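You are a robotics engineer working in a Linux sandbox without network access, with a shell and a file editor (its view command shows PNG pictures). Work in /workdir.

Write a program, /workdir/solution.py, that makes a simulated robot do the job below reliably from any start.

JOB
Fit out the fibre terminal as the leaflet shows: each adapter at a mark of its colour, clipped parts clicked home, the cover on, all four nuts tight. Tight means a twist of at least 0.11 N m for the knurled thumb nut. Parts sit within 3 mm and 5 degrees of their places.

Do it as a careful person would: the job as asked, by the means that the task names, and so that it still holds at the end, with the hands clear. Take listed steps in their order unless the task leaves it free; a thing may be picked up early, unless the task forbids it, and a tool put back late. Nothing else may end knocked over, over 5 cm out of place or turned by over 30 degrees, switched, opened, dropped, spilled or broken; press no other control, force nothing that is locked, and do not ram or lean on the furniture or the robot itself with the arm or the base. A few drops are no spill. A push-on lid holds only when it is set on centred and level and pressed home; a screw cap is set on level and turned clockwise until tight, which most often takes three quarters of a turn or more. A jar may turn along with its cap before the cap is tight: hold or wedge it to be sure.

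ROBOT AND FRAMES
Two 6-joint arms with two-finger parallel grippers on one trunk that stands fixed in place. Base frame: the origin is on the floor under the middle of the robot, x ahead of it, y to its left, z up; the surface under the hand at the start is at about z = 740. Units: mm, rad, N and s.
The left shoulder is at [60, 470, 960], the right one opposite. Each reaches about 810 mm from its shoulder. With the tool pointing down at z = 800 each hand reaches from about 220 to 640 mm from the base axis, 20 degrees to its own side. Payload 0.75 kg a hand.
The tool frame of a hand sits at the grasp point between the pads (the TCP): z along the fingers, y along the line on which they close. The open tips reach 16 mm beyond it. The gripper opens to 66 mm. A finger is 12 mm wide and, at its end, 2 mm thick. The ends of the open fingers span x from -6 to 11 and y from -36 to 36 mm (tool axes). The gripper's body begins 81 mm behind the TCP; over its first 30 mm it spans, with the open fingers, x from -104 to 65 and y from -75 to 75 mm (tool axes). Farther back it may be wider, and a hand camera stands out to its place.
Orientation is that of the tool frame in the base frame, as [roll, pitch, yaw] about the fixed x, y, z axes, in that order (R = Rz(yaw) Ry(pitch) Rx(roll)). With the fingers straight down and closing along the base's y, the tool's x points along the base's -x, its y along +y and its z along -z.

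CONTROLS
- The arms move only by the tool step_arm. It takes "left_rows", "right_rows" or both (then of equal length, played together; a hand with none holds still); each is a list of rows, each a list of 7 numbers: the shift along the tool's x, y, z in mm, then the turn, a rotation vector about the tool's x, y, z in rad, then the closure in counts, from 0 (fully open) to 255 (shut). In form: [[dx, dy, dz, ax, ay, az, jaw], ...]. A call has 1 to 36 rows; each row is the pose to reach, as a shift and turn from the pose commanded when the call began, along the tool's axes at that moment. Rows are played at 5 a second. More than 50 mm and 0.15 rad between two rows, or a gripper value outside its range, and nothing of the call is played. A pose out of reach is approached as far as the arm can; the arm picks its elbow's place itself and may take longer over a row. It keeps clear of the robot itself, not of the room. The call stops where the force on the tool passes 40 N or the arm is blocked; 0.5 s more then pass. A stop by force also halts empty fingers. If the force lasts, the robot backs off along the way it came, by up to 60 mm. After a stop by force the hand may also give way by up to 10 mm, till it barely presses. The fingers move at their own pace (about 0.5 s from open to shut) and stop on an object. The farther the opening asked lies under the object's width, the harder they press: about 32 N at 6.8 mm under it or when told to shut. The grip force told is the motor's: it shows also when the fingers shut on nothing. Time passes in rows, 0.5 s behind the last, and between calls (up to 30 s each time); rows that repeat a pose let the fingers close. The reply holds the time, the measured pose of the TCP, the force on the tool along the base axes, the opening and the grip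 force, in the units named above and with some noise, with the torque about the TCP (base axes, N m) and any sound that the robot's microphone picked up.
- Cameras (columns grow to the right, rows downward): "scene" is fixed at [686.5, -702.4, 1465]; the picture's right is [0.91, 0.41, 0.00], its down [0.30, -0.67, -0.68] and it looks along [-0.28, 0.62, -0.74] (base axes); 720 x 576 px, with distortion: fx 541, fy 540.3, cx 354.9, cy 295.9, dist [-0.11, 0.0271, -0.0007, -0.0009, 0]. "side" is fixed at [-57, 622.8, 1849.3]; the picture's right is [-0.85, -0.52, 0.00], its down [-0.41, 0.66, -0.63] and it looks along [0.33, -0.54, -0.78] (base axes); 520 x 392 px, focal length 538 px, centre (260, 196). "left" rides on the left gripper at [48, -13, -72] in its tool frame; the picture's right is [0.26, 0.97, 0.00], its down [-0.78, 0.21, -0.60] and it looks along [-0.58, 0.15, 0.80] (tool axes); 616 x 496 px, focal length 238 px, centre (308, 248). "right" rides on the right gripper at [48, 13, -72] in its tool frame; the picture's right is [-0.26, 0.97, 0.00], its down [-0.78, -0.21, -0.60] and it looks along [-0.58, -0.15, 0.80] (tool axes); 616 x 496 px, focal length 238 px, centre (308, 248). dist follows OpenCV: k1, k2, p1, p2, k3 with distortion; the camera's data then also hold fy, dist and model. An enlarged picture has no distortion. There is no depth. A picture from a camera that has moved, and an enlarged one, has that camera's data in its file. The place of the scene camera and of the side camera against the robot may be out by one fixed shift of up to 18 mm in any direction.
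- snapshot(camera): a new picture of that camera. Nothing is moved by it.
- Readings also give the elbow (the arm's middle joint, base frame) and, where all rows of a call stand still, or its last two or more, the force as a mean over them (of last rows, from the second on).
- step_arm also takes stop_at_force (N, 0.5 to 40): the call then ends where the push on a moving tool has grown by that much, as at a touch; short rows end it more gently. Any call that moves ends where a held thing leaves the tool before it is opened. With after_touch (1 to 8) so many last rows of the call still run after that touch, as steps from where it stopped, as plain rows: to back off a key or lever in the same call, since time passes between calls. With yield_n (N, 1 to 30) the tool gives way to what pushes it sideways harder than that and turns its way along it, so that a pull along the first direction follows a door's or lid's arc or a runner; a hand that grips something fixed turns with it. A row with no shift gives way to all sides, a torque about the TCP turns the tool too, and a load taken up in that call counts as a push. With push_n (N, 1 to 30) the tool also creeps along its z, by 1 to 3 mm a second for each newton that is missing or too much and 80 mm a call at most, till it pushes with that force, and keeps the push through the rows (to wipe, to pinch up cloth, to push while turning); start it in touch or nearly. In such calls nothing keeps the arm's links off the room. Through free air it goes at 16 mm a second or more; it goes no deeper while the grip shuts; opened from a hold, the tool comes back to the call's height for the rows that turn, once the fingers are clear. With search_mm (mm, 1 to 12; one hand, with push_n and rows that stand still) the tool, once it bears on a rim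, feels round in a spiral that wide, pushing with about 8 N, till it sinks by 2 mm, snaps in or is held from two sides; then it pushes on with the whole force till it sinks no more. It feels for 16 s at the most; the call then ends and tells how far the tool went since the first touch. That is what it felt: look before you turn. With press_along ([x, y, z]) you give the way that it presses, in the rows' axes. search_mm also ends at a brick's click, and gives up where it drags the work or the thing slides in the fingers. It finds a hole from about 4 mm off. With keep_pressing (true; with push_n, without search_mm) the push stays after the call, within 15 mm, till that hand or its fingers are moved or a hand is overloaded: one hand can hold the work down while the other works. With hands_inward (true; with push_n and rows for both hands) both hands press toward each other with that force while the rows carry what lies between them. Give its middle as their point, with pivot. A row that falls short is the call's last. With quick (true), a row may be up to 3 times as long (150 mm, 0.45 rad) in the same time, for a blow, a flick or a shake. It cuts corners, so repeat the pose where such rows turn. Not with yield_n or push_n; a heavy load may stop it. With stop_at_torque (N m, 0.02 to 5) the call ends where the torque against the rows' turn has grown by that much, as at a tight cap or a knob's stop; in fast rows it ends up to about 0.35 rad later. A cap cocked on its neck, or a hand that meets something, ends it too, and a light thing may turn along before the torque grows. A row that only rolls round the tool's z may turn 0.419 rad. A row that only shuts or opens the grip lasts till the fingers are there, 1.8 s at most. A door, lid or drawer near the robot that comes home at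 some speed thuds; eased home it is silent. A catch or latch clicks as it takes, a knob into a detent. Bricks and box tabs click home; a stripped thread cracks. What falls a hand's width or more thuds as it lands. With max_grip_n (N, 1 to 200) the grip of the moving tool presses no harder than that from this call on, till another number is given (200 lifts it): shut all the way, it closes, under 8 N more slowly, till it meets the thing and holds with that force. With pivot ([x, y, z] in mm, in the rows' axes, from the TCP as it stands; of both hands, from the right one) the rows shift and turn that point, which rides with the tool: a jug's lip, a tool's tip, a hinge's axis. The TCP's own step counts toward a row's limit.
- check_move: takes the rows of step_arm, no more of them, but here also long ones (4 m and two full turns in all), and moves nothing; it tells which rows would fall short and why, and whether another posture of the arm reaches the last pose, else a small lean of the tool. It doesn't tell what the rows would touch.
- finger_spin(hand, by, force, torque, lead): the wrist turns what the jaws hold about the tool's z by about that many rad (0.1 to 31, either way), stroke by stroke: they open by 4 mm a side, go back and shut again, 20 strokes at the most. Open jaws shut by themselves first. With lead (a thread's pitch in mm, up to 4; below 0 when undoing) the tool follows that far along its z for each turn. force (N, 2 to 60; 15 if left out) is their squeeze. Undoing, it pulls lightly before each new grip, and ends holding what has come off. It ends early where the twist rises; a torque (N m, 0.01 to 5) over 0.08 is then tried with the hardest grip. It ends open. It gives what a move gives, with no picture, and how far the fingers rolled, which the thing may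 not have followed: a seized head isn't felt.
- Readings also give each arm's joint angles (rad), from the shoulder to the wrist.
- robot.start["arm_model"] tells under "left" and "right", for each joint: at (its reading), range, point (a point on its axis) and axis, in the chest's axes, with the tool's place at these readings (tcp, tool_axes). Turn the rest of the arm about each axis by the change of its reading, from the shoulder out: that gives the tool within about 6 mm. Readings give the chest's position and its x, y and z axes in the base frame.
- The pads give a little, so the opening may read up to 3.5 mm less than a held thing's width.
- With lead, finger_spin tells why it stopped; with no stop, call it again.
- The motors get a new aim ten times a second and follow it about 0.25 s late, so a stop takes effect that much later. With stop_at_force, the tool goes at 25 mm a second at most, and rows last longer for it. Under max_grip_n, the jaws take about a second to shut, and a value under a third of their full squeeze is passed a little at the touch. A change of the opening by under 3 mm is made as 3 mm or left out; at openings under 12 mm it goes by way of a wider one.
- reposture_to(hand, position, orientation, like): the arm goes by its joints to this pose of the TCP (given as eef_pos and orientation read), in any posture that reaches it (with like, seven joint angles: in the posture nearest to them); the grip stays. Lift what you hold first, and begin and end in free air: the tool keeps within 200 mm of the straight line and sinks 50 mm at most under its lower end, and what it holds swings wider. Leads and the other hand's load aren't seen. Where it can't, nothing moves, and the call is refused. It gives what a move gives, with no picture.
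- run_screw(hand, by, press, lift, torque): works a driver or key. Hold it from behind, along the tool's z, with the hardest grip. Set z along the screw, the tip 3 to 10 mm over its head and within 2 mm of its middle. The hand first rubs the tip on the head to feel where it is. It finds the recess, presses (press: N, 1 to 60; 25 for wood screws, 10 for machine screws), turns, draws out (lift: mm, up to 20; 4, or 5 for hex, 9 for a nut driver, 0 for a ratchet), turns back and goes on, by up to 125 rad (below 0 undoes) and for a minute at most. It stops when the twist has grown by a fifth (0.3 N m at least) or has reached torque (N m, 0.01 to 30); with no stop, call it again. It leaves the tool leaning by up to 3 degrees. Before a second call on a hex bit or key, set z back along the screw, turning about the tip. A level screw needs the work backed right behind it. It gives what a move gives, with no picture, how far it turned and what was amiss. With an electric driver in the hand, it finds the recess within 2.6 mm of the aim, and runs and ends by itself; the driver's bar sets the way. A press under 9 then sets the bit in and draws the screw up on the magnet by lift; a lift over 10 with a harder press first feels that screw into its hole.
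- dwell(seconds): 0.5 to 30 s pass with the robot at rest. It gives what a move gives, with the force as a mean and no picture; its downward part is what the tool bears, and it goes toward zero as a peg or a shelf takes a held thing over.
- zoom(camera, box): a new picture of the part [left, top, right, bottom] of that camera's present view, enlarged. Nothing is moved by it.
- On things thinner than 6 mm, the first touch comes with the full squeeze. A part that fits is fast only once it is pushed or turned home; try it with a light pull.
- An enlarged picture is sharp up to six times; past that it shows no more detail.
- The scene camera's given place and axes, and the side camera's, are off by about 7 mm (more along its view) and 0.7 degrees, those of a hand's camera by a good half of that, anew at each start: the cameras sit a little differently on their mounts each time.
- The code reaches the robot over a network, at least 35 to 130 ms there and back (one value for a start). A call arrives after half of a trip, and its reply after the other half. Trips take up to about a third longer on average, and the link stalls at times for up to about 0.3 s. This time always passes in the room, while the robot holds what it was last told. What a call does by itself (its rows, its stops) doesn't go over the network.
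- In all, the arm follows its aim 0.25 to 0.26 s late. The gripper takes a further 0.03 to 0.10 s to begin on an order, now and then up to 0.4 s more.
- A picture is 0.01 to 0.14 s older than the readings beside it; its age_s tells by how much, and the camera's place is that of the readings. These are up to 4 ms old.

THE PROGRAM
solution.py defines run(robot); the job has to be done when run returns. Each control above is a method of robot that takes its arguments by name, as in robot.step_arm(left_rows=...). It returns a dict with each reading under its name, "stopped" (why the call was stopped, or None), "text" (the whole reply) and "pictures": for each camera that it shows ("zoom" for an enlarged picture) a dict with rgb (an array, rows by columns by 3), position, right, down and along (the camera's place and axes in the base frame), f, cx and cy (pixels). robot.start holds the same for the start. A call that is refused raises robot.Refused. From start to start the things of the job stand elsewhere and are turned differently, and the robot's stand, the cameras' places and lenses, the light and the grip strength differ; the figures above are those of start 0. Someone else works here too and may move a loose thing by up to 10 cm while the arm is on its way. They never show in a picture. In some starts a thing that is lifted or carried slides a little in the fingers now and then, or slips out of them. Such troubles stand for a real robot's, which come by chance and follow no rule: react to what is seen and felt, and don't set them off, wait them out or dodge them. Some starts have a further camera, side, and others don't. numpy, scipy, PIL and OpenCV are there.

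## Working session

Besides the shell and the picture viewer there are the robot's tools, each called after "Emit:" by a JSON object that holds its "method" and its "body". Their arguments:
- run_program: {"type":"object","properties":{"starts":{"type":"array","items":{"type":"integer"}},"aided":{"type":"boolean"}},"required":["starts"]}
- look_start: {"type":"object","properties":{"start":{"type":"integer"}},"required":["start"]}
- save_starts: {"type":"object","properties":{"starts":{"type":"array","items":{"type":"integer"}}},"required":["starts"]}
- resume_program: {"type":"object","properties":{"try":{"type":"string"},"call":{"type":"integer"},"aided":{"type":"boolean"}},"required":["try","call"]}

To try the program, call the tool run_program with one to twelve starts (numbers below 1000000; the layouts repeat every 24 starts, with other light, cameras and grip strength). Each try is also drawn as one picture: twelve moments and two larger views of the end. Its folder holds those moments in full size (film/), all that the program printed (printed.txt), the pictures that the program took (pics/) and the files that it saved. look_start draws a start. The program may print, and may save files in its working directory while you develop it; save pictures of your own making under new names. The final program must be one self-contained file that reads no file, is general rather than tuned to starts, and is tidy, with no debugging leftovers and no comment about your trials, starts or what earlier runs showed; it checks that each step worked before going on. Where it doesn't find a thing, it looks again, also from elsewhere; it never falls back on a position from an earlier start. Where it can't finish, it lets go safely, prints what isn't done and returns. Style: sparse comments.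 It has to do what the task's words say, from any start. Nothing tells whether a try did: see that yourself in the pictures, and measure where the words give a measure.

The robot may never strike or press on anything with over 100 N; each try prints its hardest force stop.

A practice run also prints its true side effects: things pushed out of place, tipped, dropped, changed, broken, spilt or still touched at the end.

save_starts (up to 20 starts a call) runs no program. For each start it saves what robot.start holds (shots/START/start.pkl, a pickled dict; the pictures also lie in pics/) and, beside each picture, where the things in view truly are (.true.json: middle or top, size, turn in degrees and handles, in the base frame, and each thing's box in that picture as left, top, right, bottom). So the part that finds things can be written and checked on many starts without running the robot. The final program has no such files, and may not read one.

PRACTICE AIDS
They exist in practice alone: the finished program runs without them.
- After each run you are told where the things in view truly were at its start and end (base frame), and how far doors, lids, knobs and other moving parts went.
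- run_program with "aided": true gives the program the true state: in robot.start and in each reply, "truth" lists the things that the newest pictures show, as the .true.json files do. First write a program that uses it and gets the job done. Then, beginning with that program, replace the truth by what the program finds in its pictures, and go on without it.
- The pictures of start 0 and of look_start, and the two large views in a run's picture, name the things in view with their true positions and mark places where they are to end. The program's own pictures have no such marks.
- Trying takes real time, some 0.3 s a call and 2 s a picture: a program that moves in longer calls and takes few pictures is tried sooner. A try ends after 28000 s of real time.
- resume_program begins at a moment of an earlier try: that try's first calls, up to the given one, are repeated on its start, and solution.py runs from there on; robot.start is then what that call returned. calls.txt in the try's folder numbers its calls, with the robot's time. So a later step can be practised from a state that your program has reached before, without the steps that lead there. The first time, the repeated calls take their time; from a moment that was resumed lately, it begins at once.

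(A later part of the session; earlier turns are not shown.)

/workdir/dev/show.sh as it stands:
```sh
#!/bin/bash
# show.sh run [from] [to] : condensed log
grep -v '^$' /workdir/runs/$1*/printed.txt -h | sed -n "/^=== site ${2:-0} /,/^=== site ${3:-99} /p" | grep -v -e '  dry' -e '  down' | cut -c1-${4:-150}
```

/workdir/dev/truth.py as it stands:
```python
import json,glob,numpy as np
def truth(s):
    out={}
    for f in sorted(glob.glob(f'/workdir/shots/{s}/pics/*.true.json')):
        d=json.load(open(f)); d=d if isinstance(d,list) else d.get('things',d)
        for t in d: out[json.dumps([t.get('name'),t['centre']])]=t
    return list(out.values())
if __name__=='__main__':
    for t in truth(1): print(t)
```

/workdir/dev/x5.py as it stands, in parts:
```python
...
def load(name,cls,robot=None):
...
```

Emit:
{"method": "run_program", "body": {"starts": [3,1,2,10,12]}}

```text
start 3: the program ran to its end; ended at 2239 s after 1134 calls; force stops 0; side effects: none; picture: runs/032_start3/film.png
truly, at the start (base frame, mm): terminal shell middle [461.0, -176.0, 764.0], turned -91.0 degrees; cable clamp middle [581.0, 45.0, 744.0], turned 78.0 degrees; splice deck middle [483.0, 61.0, 745.0], turned 96.0 degrees; clear terminal cover middle [486.0, -431.0, 757.0], turned 173.0 degrees; blue adapter middle [410.0, -3.0, 745.0], turned -74.0 degrees; blue adapter middle [294.0, -266.0, 745.0], turned 46.0 degrees; green adapter middle [295.0, -133.0, 745.0], turned -126.0 degrees; green adapter middle [313.0, -457.0, 745.0], turned -3.0 degrees; blue adapter middle [278.0, -199.0, 745.0], turned -1.0 degrees; green adapter middle [344.0, -241.0, 745.0], turned 29.0 degrees; cable grommet middle [591.0, -125.0, 746.0], turned 147.0 degrees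; cable grommet middle [324.0, -354.0, 746.0], turned 104.0 degrees; fibre spool middle [305.0, 98.0, 748.0], turned 164.0 degrees; fibre spool middle [385.0, 131.0, 748.0], turned 42.0 degrees; splitter module middle [326.0, -12.0, 746.0], turned -2.0 degrees; knurled thumb nut middle [620.0, -187.0, 747.0], turned 167.0 degrees
truly, at the end (base frame, mm): terminal shell middle [435.0, -231.0, 764.0], turned -92.0 degrees; cable clamp middle [475.0, -175.0, 756.0], turned 88.0 degrees; splice deck middle [313.0, -540.0, 745.0], turned 0.0 degrees; clear terminal cover middle [486.0, -431.0, 757.0], turned 173.0 degrees; blue adapter middle [371.0, -272.0, 757.0], turned -92.0 degrees; blue adapter middle [374.0, -156.0, 757.0], turned 88.0 degrees; green adapter middle [371.0, -243.0, 757.0], turned 88.0 degrees; green adapter middle [370.0, -301.0, 757.0], turned -91.0 degrees; blue adapter middle [373.0, -185.0, 757.0], turned 88.0 degrees; green adapter middle [372.0, -214.0, 757.0], turned 88.0 degrees; cable grommet middle [503.0, -191.0, 754.0], turned 87.0 degrees; cable grommet middle [504.0, -161.0, 754.0], turned 88.0 degrees; fibre spool middle [427.0, -161.0, 753.0], turned 144.0 degrees; fibre spool middle [426.0, -205.0, 753.0], turned 173.0 degrees; splitter module middle [405.0, -276.0, 752.0], turned 88.0 degrees; knurled thumb nut middle [474.0, -201.0, 767.0], turned -137.0 degrees
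ight miss [ 0.37 -0.07 -0.07] z 0.08 change [0.34 0.4  0.  ]
  opening 21.10 22.00
  shell 0.16 1568 [13.17 29.19 -0.52  0.18 -0.03 -6.99]
Trying again: the shell is not where it should be
  at call 1081
  let go 21.10 47.20 [8.4 8.4 8.4 8.4 8.4]
first [0.67]
first [0.56]
first [0.63]
first [0.54]
first [0.56]
first [0.27]
first [1.0]
   dry [-0.8   1.44  0.28 -0.02  0.13 -0.33]
   dry [1.32 0.11 0.3  0.15 0.19 0.  ]
   dry [ 1.74  0.62  0.65 -0.02  0.48  0.16]
  down [0.35 0.23 0.42]
  down [0.35 0.23 0.42]
pick holder right miss [-0.39 -0.15 -0.42] z -0.27 change [ 2.53 -0.92  0.  ]
  opening 21.10 22.00
  shell 0.15 1517 [ 4.83 28.84 -6.88  0.32  0.23 -1.95]
Trying again: the shell is not where it should be
  at call 1112
Stopped: the shell is not where it should be
  let go 21.10 47.20 [1.63 1.63 1.63 1.63 1.63]
first [0.67]
first [0.64]
first [0.65]
first [0.62]
first [0.27, 0.6, 0.59]
first [0.27]
first [1.0]
Not done: holder, cover, nut, nut
END real 2248.28 cpu 254.99 rss 267

start 1: the program ran to its end; ended at 432 s after 137 calls; force stops 0; side effects: none; picture: runs/032_start1/film.png
truly, at the start (base frame, mm): terminal shell middle [454.0, -150.0, 764.0], turned 94.0 degrees; cable clamp middle [309.0, 105.0, 744.0], turned 60.0 degrees; splice deck middle [564.0, 55.0, 745.0], turned 160.0 degrees; clear terminal cover middle [539.0, -389.0, 757.0], turned 5.0 degrees; blue adapter middle [264.0, 40.0, 745.0], turned 53.0 degrees; blue adapter middle [347.0, -191.0, 745.0], turned -90.0 degrees; green adapter middle [276.0, -9.0, 745.0], turned -152.0 degrees; green adapter middle [373.0, -315.0, 745.0], turned -9.0 degrees; blue adapter middle [280.0, -286.0, 745.0], turned -109.0 degrees; green adapter middle [283.0, -146.0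, 745.0], turned -61.0 degrees; cable grommet middle [282.0, -225.0, 746.0], turned 59.0 degrees; cable grommet middle [326.0, -387.0, 746.0], turned 173.0 degrees; fibre spool middle [399.0, 158.0, 748.0], turned 141.0 degrees; fibre spool middle [336.0, 1.0, 748.0], turned -58.0 degrees; splitter module middle [323.0, 228.0, 746.0], turned -12.0 degrees; knurled thumb nut middle [656.0, -61.0, 747.0], turned 129.0 degrees
truly, at the end (base frame, mm): terminal shell middle [454.0, -150.0, 764.0], turned 94.0 degrees; cable clamp middle [309.0, 105.0, 744.0], turned 60.0 degrees; splice deck middle [564.0, 55.0, 745.0], turned 160.0 degrees; clear terminal cover middle [539.0, -389.0, 757.0], turned 5.0 degrees; blue adapter middle [264.0, 40.0, 745.0], turned 53.0 degrees; blue adapter middle [347.0, -191.0, 745.0], turned -90.0 degrees; green adapter middle [276.0, -9.0, 745.0], turned -152.0 degrees; green adapter middle [373.0, -315.0, 745.0], turned -9.0 degrees; blue adapter middle [280.0, -286.0, 745.0], turned -109.0 degrees; green adapter middle [283.0, -146.0, 745.0], turned -61.0 degrees; cable grommet middle [282.0, -225.0, 746.0], turned 59.0 degrees; cable grommet middle [326.0, -387.0, 746.0], turned 173.0 degrees; fibre spool middle [399.0, 158.0, 748.0], turned 141.0 degrees; fibre spool middle [336.0, 1.0, 748.0], turned -58.0 degrees; splitter module middle [323.0, 228.0, 746.0], turned -12.0 degrees; knurled thumb nut middle [656.0, -61.0, 747.0], turned 129.0 degrees
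there is no place for the shell within reach
  at call 129
Trying again: there is no place for the shell within reach
  at call 132
Trying again: there is no place for the shell within reach
  at call 132
Trying again: there is no place for the shell within reach
  at call 132
Trying again: there is no place for the shell within reach
  at call 136
Trying again: there is no place for the shell within reach
  at call 136
Trying again: there is no place for the shell within reach
  at call 136
Trying again: there is no place for the shell within reach
  at call 136
Trying again: there is no place for the shell within reach
  at call 136
Trying again: there is no place for the shell within reach
  at call 136
Stopped: there is no place for the shell within reach
Not done: spool, spool, splitter, blue adapter, blue adapter, green adapter, green adapter, blue adapter, green adapter, grommet, grommet, clamp, nut, nut, deck, holder, holder, cover, nut, nut
END real 754.29 cpu 456.95 rss 267

start 2: the program ran to its end; ended at 2002 s after 1028 calls; force stops 0; side effects: none; picture: runs/032_start2/film.png
truly, at the start (base frame, mm): terminal shell middle [460.0, -70.0, 764.0], turned -90.0 degrees; cable clamp middle [459.0, 245.0, 744.0], turned -6.0 degrees; splice deck middle [480.0, 153.0, 745.0], turned -93.0 degrees; clear terminal cover middle [509.0, -326.0, 757.0], turned 10.0 degrees; blue adapter middle [271.0, 131.0, 745.0], turned -174.0 degrees; blue adapter middle [357.0, -194.0, 745.0], turned 82.0 degrees; green adapter middle [320.0, -97.0, 745.0], turned 107.0 degrees; green adapter middle [324.0, -255.0, 745.0], turned -94.0 degrees; blue adapter middle [305.0, -163.0, 745.0], turned -90.0 degrees; green adapter middle [324.0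, 33.0, 745.0], turned -50.0 degrees; cable grommet middle [575.0, -191.0, 746.0], turned 5.0 degrees; cable grommet middle [280.0, -212.0, 746.0], turned -136.0 degrees; fibre spool middle [329.0, 193.0, 748.0], turned 162.0 degrees; fibre spool middle [400.0, 119.0, 748.0], turned 104.0 degrees; splitter module middle [627.0, 169.0, 746.0], turned 73.0 degrees; knurled thumb nut middle [631.0, 44.0, 747.0], turned -54.0 degrees
truly, at the end (base frame, mm): terminal shell middle [384.0, -103.0, 764.0], turned -29.0 degrees; cable clamp middle [352.0, -43.0, 756.0], turned 151.0 degrees; splice deck middle [427.0, -91.0, 764.0], turned 157.0 degrees; clear terminal cover middle [509.0, -326.0, 757.0], turned 10.0 degrees; blue adapter middle [391.0, -179.0, 757.0], turned 151.0 degrees; blue adapter middle [290.0, -123.0, 757.0], turned 150.0 degrees; green adapter middle [341.0, -151.0, 757.0], turned -29.0 degrees; green adapter middle [417.0, -194.0, 757.0], turned 151.0 degrees; blue adapter middle [315.0, -137.0, 757.0], turned -29.0 degrees; green adapter middle [366.0, -165.0, 757.0], turned -29.0 degrees; cable grommet middle [353.0, -10.0, 754.0], turned -28.0 degrees; cable grommet middle [380.0, -25.0, 754.0], turned -29.0 degrees; fibre spool middle [356.0, -99.0, 753.0], turned -136.0 degrees; fibre spool middle [318.0, -78.0, 753.0], turned 167.0 degrees; splitter module middle [410.0, -151.0, 752.0], turned 151.0 degrees; knurled thumb nut middle [631.0, 44.0, 747.0], turned -54.0 degrees
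e [ 1.25 -0.7  -0.  ]
  opening 53.10 53.80
  [958 step_arm] ['stopped in row 14 (right hand): the held thing left the tool; the commanded pose is now the measured one']
Trying again: the arm was stopped on its way
  at call 958
  let go 53.10 66.00 [40.26 40.26 40.26 40.27 42.72]
found deck 0.77 [413.42 -78.54 745.23] [-0.  0. -1.]
Trying again: no deck can be taken
  at call 1024
Trying again: no deck can be taken
  at call 1024
Trying again: no deck can be taken
  at call 1025
Trying again: no deck can be taken
  at call 1025
Trying again: no deck can be taken
  at call 1025
Trying again: no deck can be taken
  at call 1026
Trying again: no deck can be taken
  at call 1026
Trying again: no deck can be taken
  at call 1026
Trying again: no deck can be taken
  at call 1026
Trying again: no deck can be taken
  at call 1026
Trying again: no deck can be taken
  at call 1026
Stopped: no deck can be taken
Not done: deck, holder, holder, cover, nut, nut
END real 1957.63 cpu 165.81 rss 267

start 10: the program ran to its end; ended at 2475 s after 1235 calls; force stops 0; side effects: none; picture: runs/032_start10/film.png
truly, at the start (base frame, mm): terminal shell middle [410.0, -120.0, 764.0], turned -90.0 degrees; cable clamp middle [279.0, 157.0, 744.0], turned 139.0 degrees; splice deck middle [476.0, 242.0, 745.0], turned 144.0 degrees; clear terminal cover middle [375.0, -361.0, 757.0], turned -8.0 degrees; blue adapter middle [282.0, 33.0, 745.0], turned 39.0 degrees; blue adapter middle [235.0, -104.0, 745.0], turned -11.0 degrees; green adapter middle [255.0, 97.0, 745.0], turned 102.0 degrees; green adapter middle [261.0, -218.0, 745.0], turned -171.0 degrees; blue adapter middle [287.0, -153.0, 745.0], turned 63.0 degrees; green adapter middle [309.0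, -17.0, 745.0], turned 175.0 degrees; cable grommet middle [300.0, -473.0, 746.0], turned 26.0 degrees; cable grommet middle [558.0, -298.0, 746.0], turned -7.0 degrees; fibre spool middle [561.0, 93.0, 748.0], turned -35.0 degrees; fibre spool middle [326.0, 233.0, 748.0], turned 95.0 degrees; splitter module middle [396.0, 137.0, 746.0], turned -3.0 degrees; knurled thumb nut middle [529.0, -26.0, 747.0], turned 49.0 degrees
truly, at the end (base frame, mm): terminal shell middle [387.0, -160.0, 764.0], turned -87.0 degrees; cable clamp middle [421.0, -102.0, 756.0], turned 92.0 degrees; splice deck middle [475.0, -328.0, 765.0], turned -106.0 degrees; clear terminal cover middle [375.0, -361.0, 757.0], turned -8.0 degrees; blue adapter middle [321.0, -120.0, 757.0], turned 93.0 degrees; blue adapter middle [325.0, -207.0, 757.0], turned -88.0 degrees; green adapter middle [327.0, -236.0, 757.0], turned -87.0 degrees; green adapter middle [323.0, -149.0, 757.0], turned -87.0 degrees; blue adapter middle [320.0, -91.0, 757.0], turned 92.0 degrees; green adapter middle [324.0, -178.0, 757.0], turned -88.0 degrees; cable grommet middle [451.0, -115.0, 754.0], turned -88.0 degrees; cable grommet middle [449.0, -85.0, 754.0], turned 91.0 degrees; fibre spool middle [373.0, -91.0, 753.0], turned -31.0 degrees; fibre spool middle [375.0, -135.0, 753.0], turned 88.0 degrees; splitter module middle [360.0, -208.0, 752.0], turned 93.0 degrees; knurled thumb nut middle [529.0, -26.0, 747.0], turned 49.0 degrees
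.61]
first [0.24, 0.63, 0.64]
Trying again: the shell is nowhere to be seen
  at call 1158
first [0.68]
first [0.61]
first [0.07, 0.07, 0.24, 0.65, 0.69]
first [0.66]
first [0.26, 0.59, 0.59]
first [0.62]
first [0.25, 0.65, 0.64]
Trying again: the shell is nowhere to be seen
  at call 1177
first [0.68]
first [0.62]
first [0.06, 0.06, 0.28, 0.67, 0.68]
first [0.65]
first [0.27, 0.59, 0.6]
first [0.63]
first [0.26, 0.65, 0.66]
Trying again: the shell is nowhere to be seen
  at call 1196
first [0.69]
first [0.62]
first [0.06, 0.08, 0.23, 0.66, 0.67]
first [0.65]
first [0.28, 0.59, 0.6]
first [0.63]
first [0.24, 0.64, 0.64]
Trying again: the shell is nowhere to be seen
  at call 1215
first [0.69]
first [0.61]
first [0.07, 0.06, 0.23, 0.66, 0.67]
first [0.67]
first [0.27, 0.6, 0.59]
first [0.63]
first [0.24, 0.65, 0.65]
Trying again: the shell is nowhere to be seen
  at call 1234
Stopped: the shell is nowhere to be seen
Not done: holder, cover, nut, nut
END real 2512.97 cpu 336.63 rss 267

start 12: the program ran to its end; ended at 801 s after 377 calls; force stops 0; side effects: none; picture: runs/032_start12/film.png
truly, at the start (base frame, mm): terminal shell middle [456.0, -166.0, 764.0], turned -91.0 degrees; cable clamp middle [393.0, 12.0, 744.0], turned 97.0 degrees; splice deck middle [464.0, 124.0, 745.0], turned 121.0 degrees; clear terminal cover middle [545.0, -408.0, 757.0], turned -2.0 degrees; blue adapter middle [289.0, -88.0, 745.0], turned -72.0 degrees; blue adapter middle [273.0, -194.0, 745.0], turned -93.0 degrees; green adapter middle [348.0, -105.0, 745.0], turned 72.0 degrees; green adapter middle [385.0, -332.0, 745.0], turned 37.0 degrees; blue adapter middle [304.0, -248.0, 745.0], turned 139.0 degrees; green adapter middle [289.0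, -141.0, 745.0], turned 9.0 degrees; cable grommet middle [583.0, -295.0, 746.0], turned 135.0 degrees; cable grommet middle [379.0, -428.0, 746.0], turned -147.0 degrees; fibre spool middle [373.0, 176.0, 748.0], turned 153.0 degrees; fibre spool middle [303.0, 119.0, 748.0], turned -174.0 degrees; splitter module middle [482.0, 4.0, 746.0], turned -67.0 degrees; knurled thumb nut middle [632.0, -146.0, 747.0], turned -92.0 degrees
truly, at the end (base frame, mm): terminal shell middle [424.0, -186.0, 764.0], turned -105.0 degrees; cable clamp middle [393.0, 12.0, 744.0], turned 97.0 degrees; splice deck middle [464.0, 124.0, 745.0], turned 121.0 degrees; clear terminal cover middle [545.0, -408.0, 757.0], turned -2.0 degrees; blue adapter middle [289.0, -88.0, 745.0], turned -72.0 degrees; blue adapter middle [273.0, -194.0, 745.0], turned -93.0 degrees; green adapter middle [348.0, -105.0, 745.0], turned 72.0 degrees; green adapter middle [385.0, -332.0, 745.0], turned 37.0 degrees; blue adapter middle [304.0, -248.0, 745.0], turned 139.0 degrees; green adapter middle [289.0, -141.0, 745.0], turned 9.0 degrees; cable grommet middle [583.0, -295.0, 746.0], turned 135.0 degrees; cable grommet middle [379.0, -428.0, 746.0], turned -147.0 degrees; fibre spool middle [421.0, -159.0, 753.0], turned 129.0 degrees; fibre spool middle [433.0, -116.0, 753.0], turned 61.0 degrees; splitter module middle [310.0, -7.0, 746.0], turned -110.0 degrees; knurled thumb nut middle [632.0, -146.0, 747.0], turned -92.0 degrees
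: the arm was stopped on its way
  at call 350
  let go 54.70 65.80 [2.08 2.08 2.08 2.08 2.09]
carry splitter 1 -38.00 [356. -40.]
Trying again: the splitter lies a little differently
  at call 358
carry splitter 1 -38.00 [356. -40.]
   dry [-2.43 -0.49  1.5   0.37 -0.69  0.05]
   dry [-3.48 -0.13 -0.53  0.09 -0.89  0.07]
   dry [-0.75 -1.15 -0.16  0.07 -0.74 -0.31]
  down [ 1.28  0.29 -0.44]
  down [ 1.28  0.29 -0.44]
pick splitter right miss [ 1.13 -0.73 -0.32] z -1.31 change [0.25 0.   0.21]
  opening 54.70 56.00
Trying again: the arm was stopped on its way
  at call 367
  let go 54.70 62.90 [-0.78 -0.78 -0.78 -0.78 -0.77]
carry splitter 1 -43.00 [332. -40.]
Trying again: the splitter lies a little differently
  at call 375
Stopped: the splitter lies a little differently
Not done: splitter, blue adapter, blue adapter, green adapter, green adapter, blue adapter, green adapter, grommet, grommet, clamp, nut, nut, deck, holder, holder, cover, nut, nut
END real 682.00 cpu 95.07 rss 267
```

```bash
cd /workdir; cat > dev/tr.sh <<'E'
#!/bin/bash
# troubles of a run
grep -h -e '^===' -e '^Trying' -e '^Stopped' -e 'stopped in' -e 'thud' -e '^found' -e 'crack' -e Traceback -e '^Not done' -e '^The term' /workdir/runs/$1/printed.txt | sed -n '/^===/,$p' | sed -e 's/ real .*//' -e 's/; the commanded.*//' -e "s/\['stopped in row [0-9]* (\(.\)[a-z]* hand):/\1/" -e 's/Trying again: /! /' -e 's/=== site /#/' -e 's/ call / c/' -e 's/ t \([0-9]*\)\.[0-9]*/ t\1/' | uniq -c | sed 's/^ *1 //; s/^ *//' | awk '/^#/{printf "\n%s",$0; next}{printf " | %s",$0}' | awk '{ if (index($0,"|")) {if(n)print ""; print; n=0} else {printf "%s; ",$0; n=1}}' | cut -c1-${2:-700}; echo
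E
chmod +x dev/tr.sh; for s in 3 2 10 12; do echo "##### $s"; dev/tr.sh 032_start$s 900; done
```

```text
##### 3
; #0 spool c86 t241; #1 spool c122 t298; #2 splitter c164 t377; #3 blue adapter c203 t457; #4 blue adapter c228 t499; #5 green adapter c253 t540; #6 green adapter c279 t581; #7 blue adapter c306 t625; #8 green adapter c330 t663; #9 grommet c354 t701; #10 grommet c394 t772; 
#11 clamp c441 t855 | ! the clamp lies a little differently
#12 nut c490 t946; #13 nut c595 t1092; #14 deck c714 t1270; 
#15 holder c748 t1347 | ! the shell is not where it should be
#16 holder c782 t1421 | [798 step_arm] ['heard: thud'] | 3 ! the shell is not where it should be | [886 step_arm] r the held thing left the tool | ! the arm was stopped on its way | found holder 0.93 [355.25 -93.71 747.35] [-0. -0. -1.] | ! the holder lies a little differently | ! the holder is not where it should be | found holder 0.96 [344.51 -87.78 747.35] [ 0.  0. -1.] | 6 ! the shell is not where it should be | Stopped: the shell is not where it should be | Not done: holder, cover, nut, nut

##### 2
; #0 spool c101 t276; #1 spool c136 t344; 
#2 splitter c175 t420 | ! the splitter is not where it should be | found splitter 0.90 [279.89  74.36 746.  ] [-0.  1. -0.] | ! the splitter does not click, so it is upside down
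#3 blue adapter c300 t704; #4 blue adapter c327 t748; #5 green adapter c350 t783; #6 green adapter c375 t829; #7 blue adapter c401 t873; #8 green adapter c449 t964; 
#9 grommet c475 t1008 | ! the grommet does not click, so it is upside down
#10 grommet c618 t1248; #11 clamp c668 t1344; #12 nut c701 t1406; #13 nut c814 t1581; 
#14 deck c927 t1747 | [958 step_arm] r the held thing left the tool | ! the arm was stopped on its way | found deck 0.77 [413.42 -78.54 745.23] [-0.  0. -1.] | 11 ! no deck can be taken | Stopped: no deck can be taken | Not done: deck, holder, holder, cover, nut, nut

##### 10
; #0 spool c139 t354; 
#1 spool c179 t427 | ! the spool lies a little differently
#2 splitter c220 t504; #3 blue adapter c274 t610; #4 blue adapter c301 t655; #5 green adapter c324 t690; #6 green adapter c347 t726; #7 blue adapter c373 t769; 
#8 green adapter c411 t834 | ! the green adapter lies a little differently | 2 ! the green adapter does not click, so it is upside down | ! the green adapter has shifted in the fingers
#9 grommet c616 t1240; #10 grommet c661 t1313; 
#11 clamp c702 t1384 | ! the clamp lies a little differently
#12 nut c739 t1459; #13 nut c857 t1630; #14 deck c970 t1791; 
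#15 holder c1006 t1866 | ! the holder lies a little differently | ! the shell is not where it should be | 4 ! the shell is nowhere to be seen | [1138 step_arm] ['heard: thud'] | 6 ! the shell is nowhere to be seen | Stopped: the shell is nowhere to be seen | Not done: holder, cover, nut, nut

##### 12
; 
#0 spool c101 t256 | ! the spool is not where it should be | found spool 0.87 [321.45  53.66 748.43] [0. 0. 1.]
#1 spool c146 t347; 
#2 splitter c185 t420 | ! the splitter does not click, so it is upside down | ! the arm was stopped on its way | ! the splitter lies a little differently | 2 ! the arm was stopped on its way | ! the splitter lies a little differently | 3 ! the arm was stopped on its way | ! the splitter lies a little differently | ! the arm was stopped on its way | ! the splitter lies a little differently | Stopped: the splitter lies a little differently | Not done: splitter, blue adapter, blue adapter, green adapter, green adapter, blue adapter, green adapter, grommet, grommet, clamp, nut, nut, deck, holder, holder, cover, nut, nut
```

```bash
cd /workdir; dev/show.sh 032_start3 14 17 130 | head -48; echo; dev/show.sh 032_start10 14 17 130 | head -40
```

```text
=== site 14 deck call 714 t 1270.00 real 1268.55 cpu 103.19 rss 267
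carry deck 1 -12.00 [380. -28.]
pick deck left miss [-0.58 -0.58  0.24] z -1.06 change [ 0.2  -1.11  0.  ]
  opening 53.10 53.80
  let go 53.10 66.00 [1.25 1.25 1.25 1.26 1.27]
pick deck right miss [0.87 1.04 1.06] z 1.23 change [ 1.48  0.63 -0.  ]
  opening 53.10 53.80
  shell 0.81 781 [ 0.46  0.17 -0.31  0.01  0.02  0.05]
  held 0.43 0.92 [ 0.07 -0.84  0.09 -0.15 -1.09 -0.47] [-0.31  0.04 -5.92  0.43  0.81 -0.2 ]
  tap [0.84 0.28 5.21] entry 10 [-4.2 -1.2  2.6] []
   F 4 [0.81 0.22 0.92] [-3.6 -2.   4.5] []
   F 4 [0.75 0.14 0.71] [-6.1 -1.7 11.8] []
   F 8 [1.03 0.65 0.64] [-7.7 -3.  15.8] []
  let go 53.10 66.00 [15.56 15.56 15.56 18.25 18.26]
  shell 0.80 1071 [ 0.07  0.08 -0.11 -0.11  0.07 -0.08]
  seat 0.86 [-0.57  0.23  1.33  0.32  0.17  0.02]
=== site 15 holder call 748 t 1347.50 real 1340.76 cpu 106.25 rss 267
pick holder right miss [ 1.68 -1.15  1.59] z 0.10 change [0.43 0.41 0.  ]
  opening 21.10 22.00
  shell 0.76 1198 [-0.23  0.19  0.09 -0.09 -0.13  0.06]
  held 0.97 0.95 [ 0.41 -0.07  0.08  0.03 -0.26 -0.15] [ 0.43 -0.07  0.1   0.03 -0.45 -0.14]
  tap [-0.33 -0.62  2.04] entry 4.80 [-1.8 -1.5  6.3] []
   F 4 [-0.27  0.07  1.82] [-0.9 -0.7 10.8] []
   F 8 [-0.27  0.04  1.64] [-1.  0. 14.] []
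  [764 step_arm] ['heard: snap']
   F 12 [-0.17 -0.02  0.68] [ 2.8  1.5 18.1] ['heard: snap']
  let go 21.10 40.90 [0.84 0.88 3.2  6.24 7.29]
  shell 0.52 1618 [ 0.14 -0.54 -0.22 -0.12  0.15 -0.19]
Trying again: the shell is not where it should be
  at call 767
first [0.05, 0.06, 0.58]
first [0.5]
first [0.5]
first [0.67]
first [0.09, 0.07, 0.52]
first [0.56]
first [1.0]
=== site 16 holder call 782 t 1421.40 real 1428.11 cpu 123.40 rss 267
carry holder 1 0.00 [308. -40.]
pick holder left miss [0.5  0.8  0.46] z -0.55 change [-1.19  0.34 -0.  ]
  opening 21.10 22.00
  let go 21.10 47.20 [7.51 7.52 7.53 7.54 7.55]
  [798 step_arm] ['heard: thud']
pick holder right miss [ 1.77 -0.34 -0.88] z 0.20 change [ 0.23  0.9  -0.  ]
  opening 21.10 22.00
  shell 0.24 1558 [ 4.31 -1.44  2.71  0.02  0.08  4.34]
Trying again: the shell is not where it should be
  at call 805

=== site 14 deck call 970 t 1791.20 real 1753.38 cpu 137.75 rss 267
carry deck 1 0.00 [284. -16.]
pick deck left miss [ 0.43 -2.71  1.7 ] z 1.12 change [-1.19 -0.05 -0.  ]
  opening 53.20 53.80
  let go 53.20 66.00 [1.95 1.95 1.95 1.95 1.95]
pick deck right miss [-0.86  1.91 -0.75] z 0.45 change [-2.71 -1.58 -0.  ]
  opening 53.20 53.80
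  shell 0.77 833 [-0.67 -0.46 -0.21  0.34 -0.14  0.07]
  held 0.92 0.93 [ 0.14 -0.02  0.05 -0.79 -0.06 -0.13] [ 0.15 -0.03  0.08 -0.96 -0.09 -0.13]
  tap [-0.    0.4  10.59] entry 10 [-1.9 -2.  13.5] []
  tap2 [-0.34 -0.32  5.41]
   F 4 [-0.34 -0.02  0.74] [ 0.7 -0.3  8.9] []
   F 4 [-0.22  0.29  0.66] [-0.7 -1.3 17.5] []
   F 8 [-0.19  0.41  0.63] [-6.6 -6.9 20.6] []
  let go 53.20 66.00 [11.   11.   11.   14.74 14.75]
  shell 0.75 1149 [ 0.21 -0.29  0.13  0.03  0.03 -0.07]
  seat 0.87 [-0.45  0.35  1.13  0.18  0.23 -0.04]
=== site 15 holder call 1006 t 1866.00 real 1826.85 cpu 141.17 rss 267
carry holder 1 -12.00 [272. -40.]
pick holder left miss [-0.25  0.32  1.28] z 0.00 change [-1.18  0.03  0.  ]
  opening 21.20 22.00
  let go 21.20 47.20 [6.09 6.1  6.11 6.12 6.12]
Trying again: the holder lies a little differently
  at call 1024
pick holder right miss [1.3  0.9  0.94] z -0.34 change [-0.06 -0.12 -0.  ]
  opening 21.20 22.00
  shell 0.78 1341 [ 0.05  0.03  0.06 -0.26  0.04 -0.02]
  held 0.94 0.96 [ 0.83 -0.06  0.76  0.18 -0.63 -0.21] [ 0.71 -0.    1.1   0.23 -1.   -0.12]
  tap [-0.21  0.17  1.77] entry 4.80 [-2.4 -2.4  5.5] []
   F 4 [-0.01  0.37  1.52] [-3.5 -4.  13.8] []
  [1041 step_arm] ['heard: snap']
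   F 8 [-0.39  0.41  0.65] [-2.  -0.9 18.4] ['heard: snap']
  let go 21.20 40.60 [0.53 0.56 2.87 5.86 7.26]
  shell 0.56 1778 [-0.17  0.03 -0.33  0.06  0.02 -0.09]
Trying again: the shell is not where it should be
  at call 1044
first [0.59]
first [0.52]
first [0.08, 0.09, 0.52]
first [0.66]
```

```bash
cd /workdir; cat > dev/ls.py <<'E'
import pickle,glob,sys
fs=sorted(glob.glob('/workdir/runs/%s/dbg/*.pkl'%sys.argv[1]))
a,b=int(sys.argv[2]),int(sys.argv[3]) if len(sys.argv)>3 else 9999
key=sys.argv[4] if len(sys.argv)>4 else ''
for f in fs:
    n=int(f[-7:-4])
    if a<=n<=b:
        d=pickle.load(open(f,'rb'))
        if key in d['tag']: print(d['n'],d['tag'],'%.2f'%d['support'],end=' | ')
print()
E
python3 dev/ls.py 032_start3 0 999 holder; python3 dev/ls.py 032_start10 0 999 holder; python3 dev/ls.py 032_start2 0 999 deck
```

```text
133 sight holder 1.00 | 135 held holder 0.97 | 137 sight holder 0.98 | 138 sight holder 1.00 | 140 sight holder 1.00 | 142 sight holder 0.99 | 144 sight holder 1.00 | 145 sight holder 0.85 | 146 sight holder 0.64 | 147 sight holder 0.62 | 148 sight holder 0.39 | 149 sight holder 0.35 | 150 sight holder 0.97 | 151 sight holder 0.96 | 152 sight holder 0.99 | 154 sight holder 0.99 | 156 sight holder 0.97 | 158 sight holder 0.98 | 160 sight holder 0.98 | 162 sight holder 0.98 | 
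156 sight holder 0.97 | 157 sight holder 0.99 | 158 sight holder 0.98 | 160 held holder 0.94 | 
153 sight deck 0.96 | 154 sight deck 0.96 | 155 sight deck 0.95 | 
```

```bash
cd /workdir; ls; wc -l src/*; ls runs | tail -8; cat dev/x8.py; cat dev/show.sh dev/tr.sh dev/ls.py
```

```text
bak
dev
pics
runs
shots
solution.py
src
start0
    75 src/a_geom.py
   113 src/b_shape.py
    63 src/c_models.py
   194 src/d_fit.py
    64 src/e_chain.py
   191 src/f_arm.py
   153 src/g_eye.py
   122 src/h_bench.py
   261 src/i_plan.py
   191 src/j_hands.py
    98 src/k_spot.py
   199 src/l_survey.py
   234 src/m_seat.py
   187 src/n_job.py
  2145 total
030_start4
031_start3
031_start5
032_start1
032_start10
032_start12
032_start2
032_start3
from x5 import *
import lib
from truth import truth
def mark(b,site):
    k=b.sites.index(site); save(b,'s%02d.pkl'%k); SAY('=== site',k,site.kind.name,'call',b.robot.n,'t',b.robot.t,'real',time.time()-T0,'cpu',time.process_time(),'rss',__import__('resource').getrusage(0).ru_maxrss//1024)
lib.MARK_STEP=mark
T0=time.time()
def full(robot):
    try: lib.run(Proxy(robot))
    except Exception: traceback.print_exc(file=sys.stdout)
    import resource
    SAY('END real',time.time()-T0,'cpu',time.process_time(),'rss',resource.getrusage(0).ru_maxrss//1024); print('\n'*1500)
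def resume(robot,name,ks=None,prep=None):
    try:
        b=load(name,Job,robot)
        if prep: prep(b)
        for k,site in enumerate(b.sites):
            if not site.done and (ks is None or k in ks): mark(b,site); b.persist(b.install,site)
        b.finish()
    except Exception: traceback.print_exc(file=sys.stdout)
    SAY('END real',time.time()-T0); print('\n'*1500)
#!/bin/bash
# show.sh run [from] [to] : condensed log
grep -v '^$' /workdir/runs/$1*/printed.txt -h | sed -n "/^=== site ${2:-0} /,/^=== site ${3:-99} /p" | grep -v -e '  dry' -e '  down' | cut -c1-${4:-150}
#!/bin/bash
# troubles of a run
grep -h -e '^===' -e '^Trying' -e '^Stopped' -e 'stopped in' -e 'thud' -e '^found' -e 'crack' -e Traceback -e '^Not done' -e '^The term' /workdir/runs/$1/printed.txt | sed -n '/^===/,$p' | sed -e 's/ real .*//' -e 's/; the commanded.*//' -e "s/\['stopped in row [0-9]* (\(.\)[a-z]* hand):/\1/" -e 's/Trying again: /! /' -e 's/=== site /#/' -e 's/ call / c/' -e 's/ t \([0-9]*\)\.[0-9]*/ t\1/' | uniq -c | sed 's/^ *1 //; s/^ *//' | awk '/^#/{printf "\n%s",$0; next}{printf " | %s",$0}' | awk '{ if (index($0,"|")) {if(n)print ""; print; n=0} else {printf "%s; ",$0; n=1}}' | cut -c1-${2:-700}; echo
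import pickle,glob,sys
fs=sorted(glob.glob('/workdir/runs/%s/dbg/*.pkl'%sys.argv[1]))
a,b=int(sys.argv[2]),int(sys.argv[3]) if len(sys.argv)>3 else 9999
key=sys.argv[4] if len(sys.argv)>4 else ''
for f in fs:
    n=int(f[-7:-4])
    if a<=n<=b:
        d=pickle.load(open(f,'rb'))
        if key in d['tag']: print(d['n'],d['tag'],'%.2f'%d['support'],end=' | ')
print()
```

```bash
cd /workdir; cat src/n_job.py
```

```text
# ---------------------------------------------------------------- the job

class Job(Fitter):
    def planner(self, part):
        return Planner(self.arms, lambda T: self.relief(part, [] if T is None else [Part(part.kind, T)]), part.kind)

    def shell_grip(self, goal):
        """An arm and grip with which the shell can be taken here and let go at the goal."""
        options = []
        for arm in self.arms:
            grips = carrying_grips(shell_kind, self.W).feasible(arm, self.relief())
            if len(grips):
                ends = goal @ inv(self.W) @ grips.tools
                cost = grips.cost + strain(arm, ends) + 9 * (np.abs(arm.chain.ik(ends) - arm.chain.ik(grips.tools))[:, 5] > 2.5)
                cost[Relief(self.ground, self.usable, []).clearance(ends, grips.opening) < 3] = np.inf
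                options.append((cost.min(), arm, grips[cost.argmin()]))
        cost, arm, grip = min(options, key=lambda option: option[0], default=(np.inf, None, None))
        return (arm, grip) if cost < 6 else None

    def clearing(self, part, goal):
        """The best move that takes a part out of the shell's way."""
        def in_the_way(spots):
            return swept_distance(spots, self.W, goal[None, :2, 3], yaws)[0] < 16 + part.kind.radius

        yaws = np.array([heading(self.W[:, 0]) + wrap(heading(goal[:, 0]) - heading(self.W[:, 0]))])
        around, without = self.relief(), self.relief(part, [Part(shell_kind, goal)])
        moves = [move for arm in self.arms
                 for move in carries(arm, part.kind, part.T, around, without, near_shoulders(self.arms, in_the_way))]
        return min(moves, key=lambda move: move.cost, default=None)

    def place_shell(self):
        """Draws the shell to where every site is within reach, after clearing its way."""
        sites = [site for site in self.sites if not site.done]
        for goal, blockers in shell_places(self.arms, self.W, sites, self.loose, self.usable)[:60]:
            if not all(fitters(self.arms, site, goal, (1.1,)) for site in sites):
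                continue
            if np.allclose(goal[:2], self.W[:2], atol=0.5):
                return
            found = self.shell_grip(goal)
            if found and all(self.clearing(part, goal) for part in blockers):
                break
        else:
            raise Trouble("there is no place for the shell within reach")
        SAY("shell goal", goal[:2, 3], np.degrees(heading(goal[:, 0])), [part.kind.name for part in blockers])
        for part in blockers:
            move = self.clearing(part, goal)
            if move is None:
                raise Trouble("the shell's way cannot be cleared")
            self.carry(part, move)
        arm, grip = found
        self.pick(arm, self.shell, grip)
        start, turn = self.W, wrap(heading(goal[:, 0]) - heading(self.W[:, 0]))
        count = int(max(norm((goal - start)[:2, 3]) / 9, abs(turn) / 0.06)) + 2
        way = [shifted(start, (goal - start)[:3, 3] * s + Z * 3) @ turned(Z, turn * s) for s in np.linspace(0, 1, count)]
        arm.glide([arm.chain.ik(W @ inv(self.grasp)) for W in way + way[-1:] + [shifted(way[-1], -Z * 3.5)]])
        self.shell.T = levelled(shell_kind, arm.tool @ self.grasp)
        self.let_go(arm, rise=70)
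        self.sight_shell(arm)

    def fetch(self, site):
        """Takes a part for the site, after setting it upright and within reach if need be; returns the arm."""
        takers = fitters(self.arms, site, self.W)
        if not any(part.kind is site.kind for part in self.loose):
            self.search(self.W[:3, 3])
        for _ in range(6):
            parts = sorted((part for part in self.loose if part.kind is site.kind),
                           key=lambda part: norm(part.middle - self.W[:3, 3]))
            routes = ((part, self.planner(part).route(part.T, takers, depth)) for depth in range(5) for part in parts)
            part, route = next((pair for pair in routes if pair[1] is not None), (None, None))
            if part is None:
                raise Trouble("no " + site.kind.name + " can be taken")
            if not route:
                arm, grip = self.planner(part).take(part.T, takers)
                self.pick(arm, part, grip)
                return arm
            SAY("carry", part.kind.name, len(route), np.degrees(route[0].grip.tilt), route[0].T[:2, 3])
            self.carry(part, route[0])
        raise Trouble("the " + site.kind.name + " could not be set upright within reach")

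    def insert(self, site):
        """Brings a part into its site and lets go of it there."""
        kind, arm = site.kind, self.fetch(site)
        part, snaps = self.held, arm.snaps
        for attempt in range(3):
            home, aim = self.enter(arm, site)
            if kind is nut:
                site.turn, site.tight = 0.0, False
                arm.play([arm.command(arm.q)])
                self.spin(arm, site, STROKE - arm.q[5])
                self.held, site.filled = None, True
                return self.loose.remove(part)
            if arm.snaps == snaps:
                self.press(arm, home, aim, 24 if kind.clicks else 8)
            self.check_hold(arm)
            if arm.snaps > snaps or (not kind.clicks and arm.tool[2, 3] < home[2, 3] + 3):
                self.let_go(arm)
                self.loose.remove(part)
                site.filled = True
                return
            down = arm.tool[2, 3] < home[2, 3] + 0.5
            arm.slide(shifted(home, Z * (site.entry + 10)), 4)
            if kind.alike and kind.clicks and (down or attempt):
                part.T = kind.resting(part.T[:3, :3] @ rot(X * PI), *part.middle[:2])
                raise Trouble("the " + kind.name + " does not click, so it is upside down")
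        raise Trouble("the " + kind.name + " does not go home")

    def install(self, site):
        if not site.filled:
            ahead = [other for other in self.sites if not other.done] if site.kind in (deck, cover) else [site]
            if not all(fitters(self.arms, other, self.W) for other in ahead):
                self.place_shell()
            self.insert(site)
        elif site.kind is nut and not site.tight:
            self.confirm(site)
        if site.kind is nut and not site.tight:
            self.tighten(site)
        if not site.kind.clicks:
            self.confirm(site)
        elif not site.done:
            site.done = True
            self.sight_shell(self.hand)
            DEV(self.shows_seated, self.hand, site)
        site.done = True

    def recover(self):
        """Frees the hand and brings what is known of the bench up to date."""
        arm, part = self.hand, self.held
        near = arm.tool[:3, 3]
        if part is self.shell or (part is not None and self.dropped(arm)):
            part.T, part.lost = levelled(part.kind, arm.tool @ self.grasp), True
            self.let_go(arm)
        elif part is not None:
            self.set_down(arm, shifted(self.taken_at, Z * 0.7), part.T)
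        if self.shell.lost:
            arm.stay(3, jaw=OPEN)
            _, view, fit = self.find_shell(self.arms, [self.W], 0.72 * self.veiled())
            self.shell.T, self.shell.lost = view.camera @ fit.T, False
        if self.setbacks in (3, 6):
            self.recheck(near)
        for part in [part for part in self.loose if part.lost]:
            self.loose.remove(part)
            self.mirages.append(part)
            self.search(part.middle)

    def persist(self, step, *arguments, tries=12):
        """Runs a step, and after each trouble puts things in order and runs it again."""
        for self.setbacks in range(tries):
            try:
                if self.setbacks and self.sites:
                    self.recover()
                return step(*arguments)
            except (Trouble, self.robot.Refused) as error:
                trouble = str(error)
                print("Trying again:", trouble)
                SAY("  at call", self.robot.n)
        raise Trouble(trouble)

    def prepare(self):
        self.sites = leaflet_steps(self.get_bearings())
        self.survey()

    def work(self):
        self.persist(self.prepare, tries=2)
        self.persist(self.place_shell)
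        for site in self.sites:
            MARK_STEP(self, site)
            self.persist(self.install, site)

    def finish(self):
        """Puts back whatever is still held and takes both hands away."""
        if self.held is not None:
            self.persist(self.recover, tries=2)
        for arm in self.arms:
            self.persist(self.park, arm, tries=2)


def run(robot):
    job = Job(robot)
    for stage in (job.work, job.finish):
        try:
            stage()
        except Trouble as trouble:
            print("Stopped:", trouble)
    left = [site.kind.name for site in job.sites if not site.done]
    print("Not done: " + (", ".join(left) or "any step") if left or not job.sites else "The terminal is fitted out.")
```

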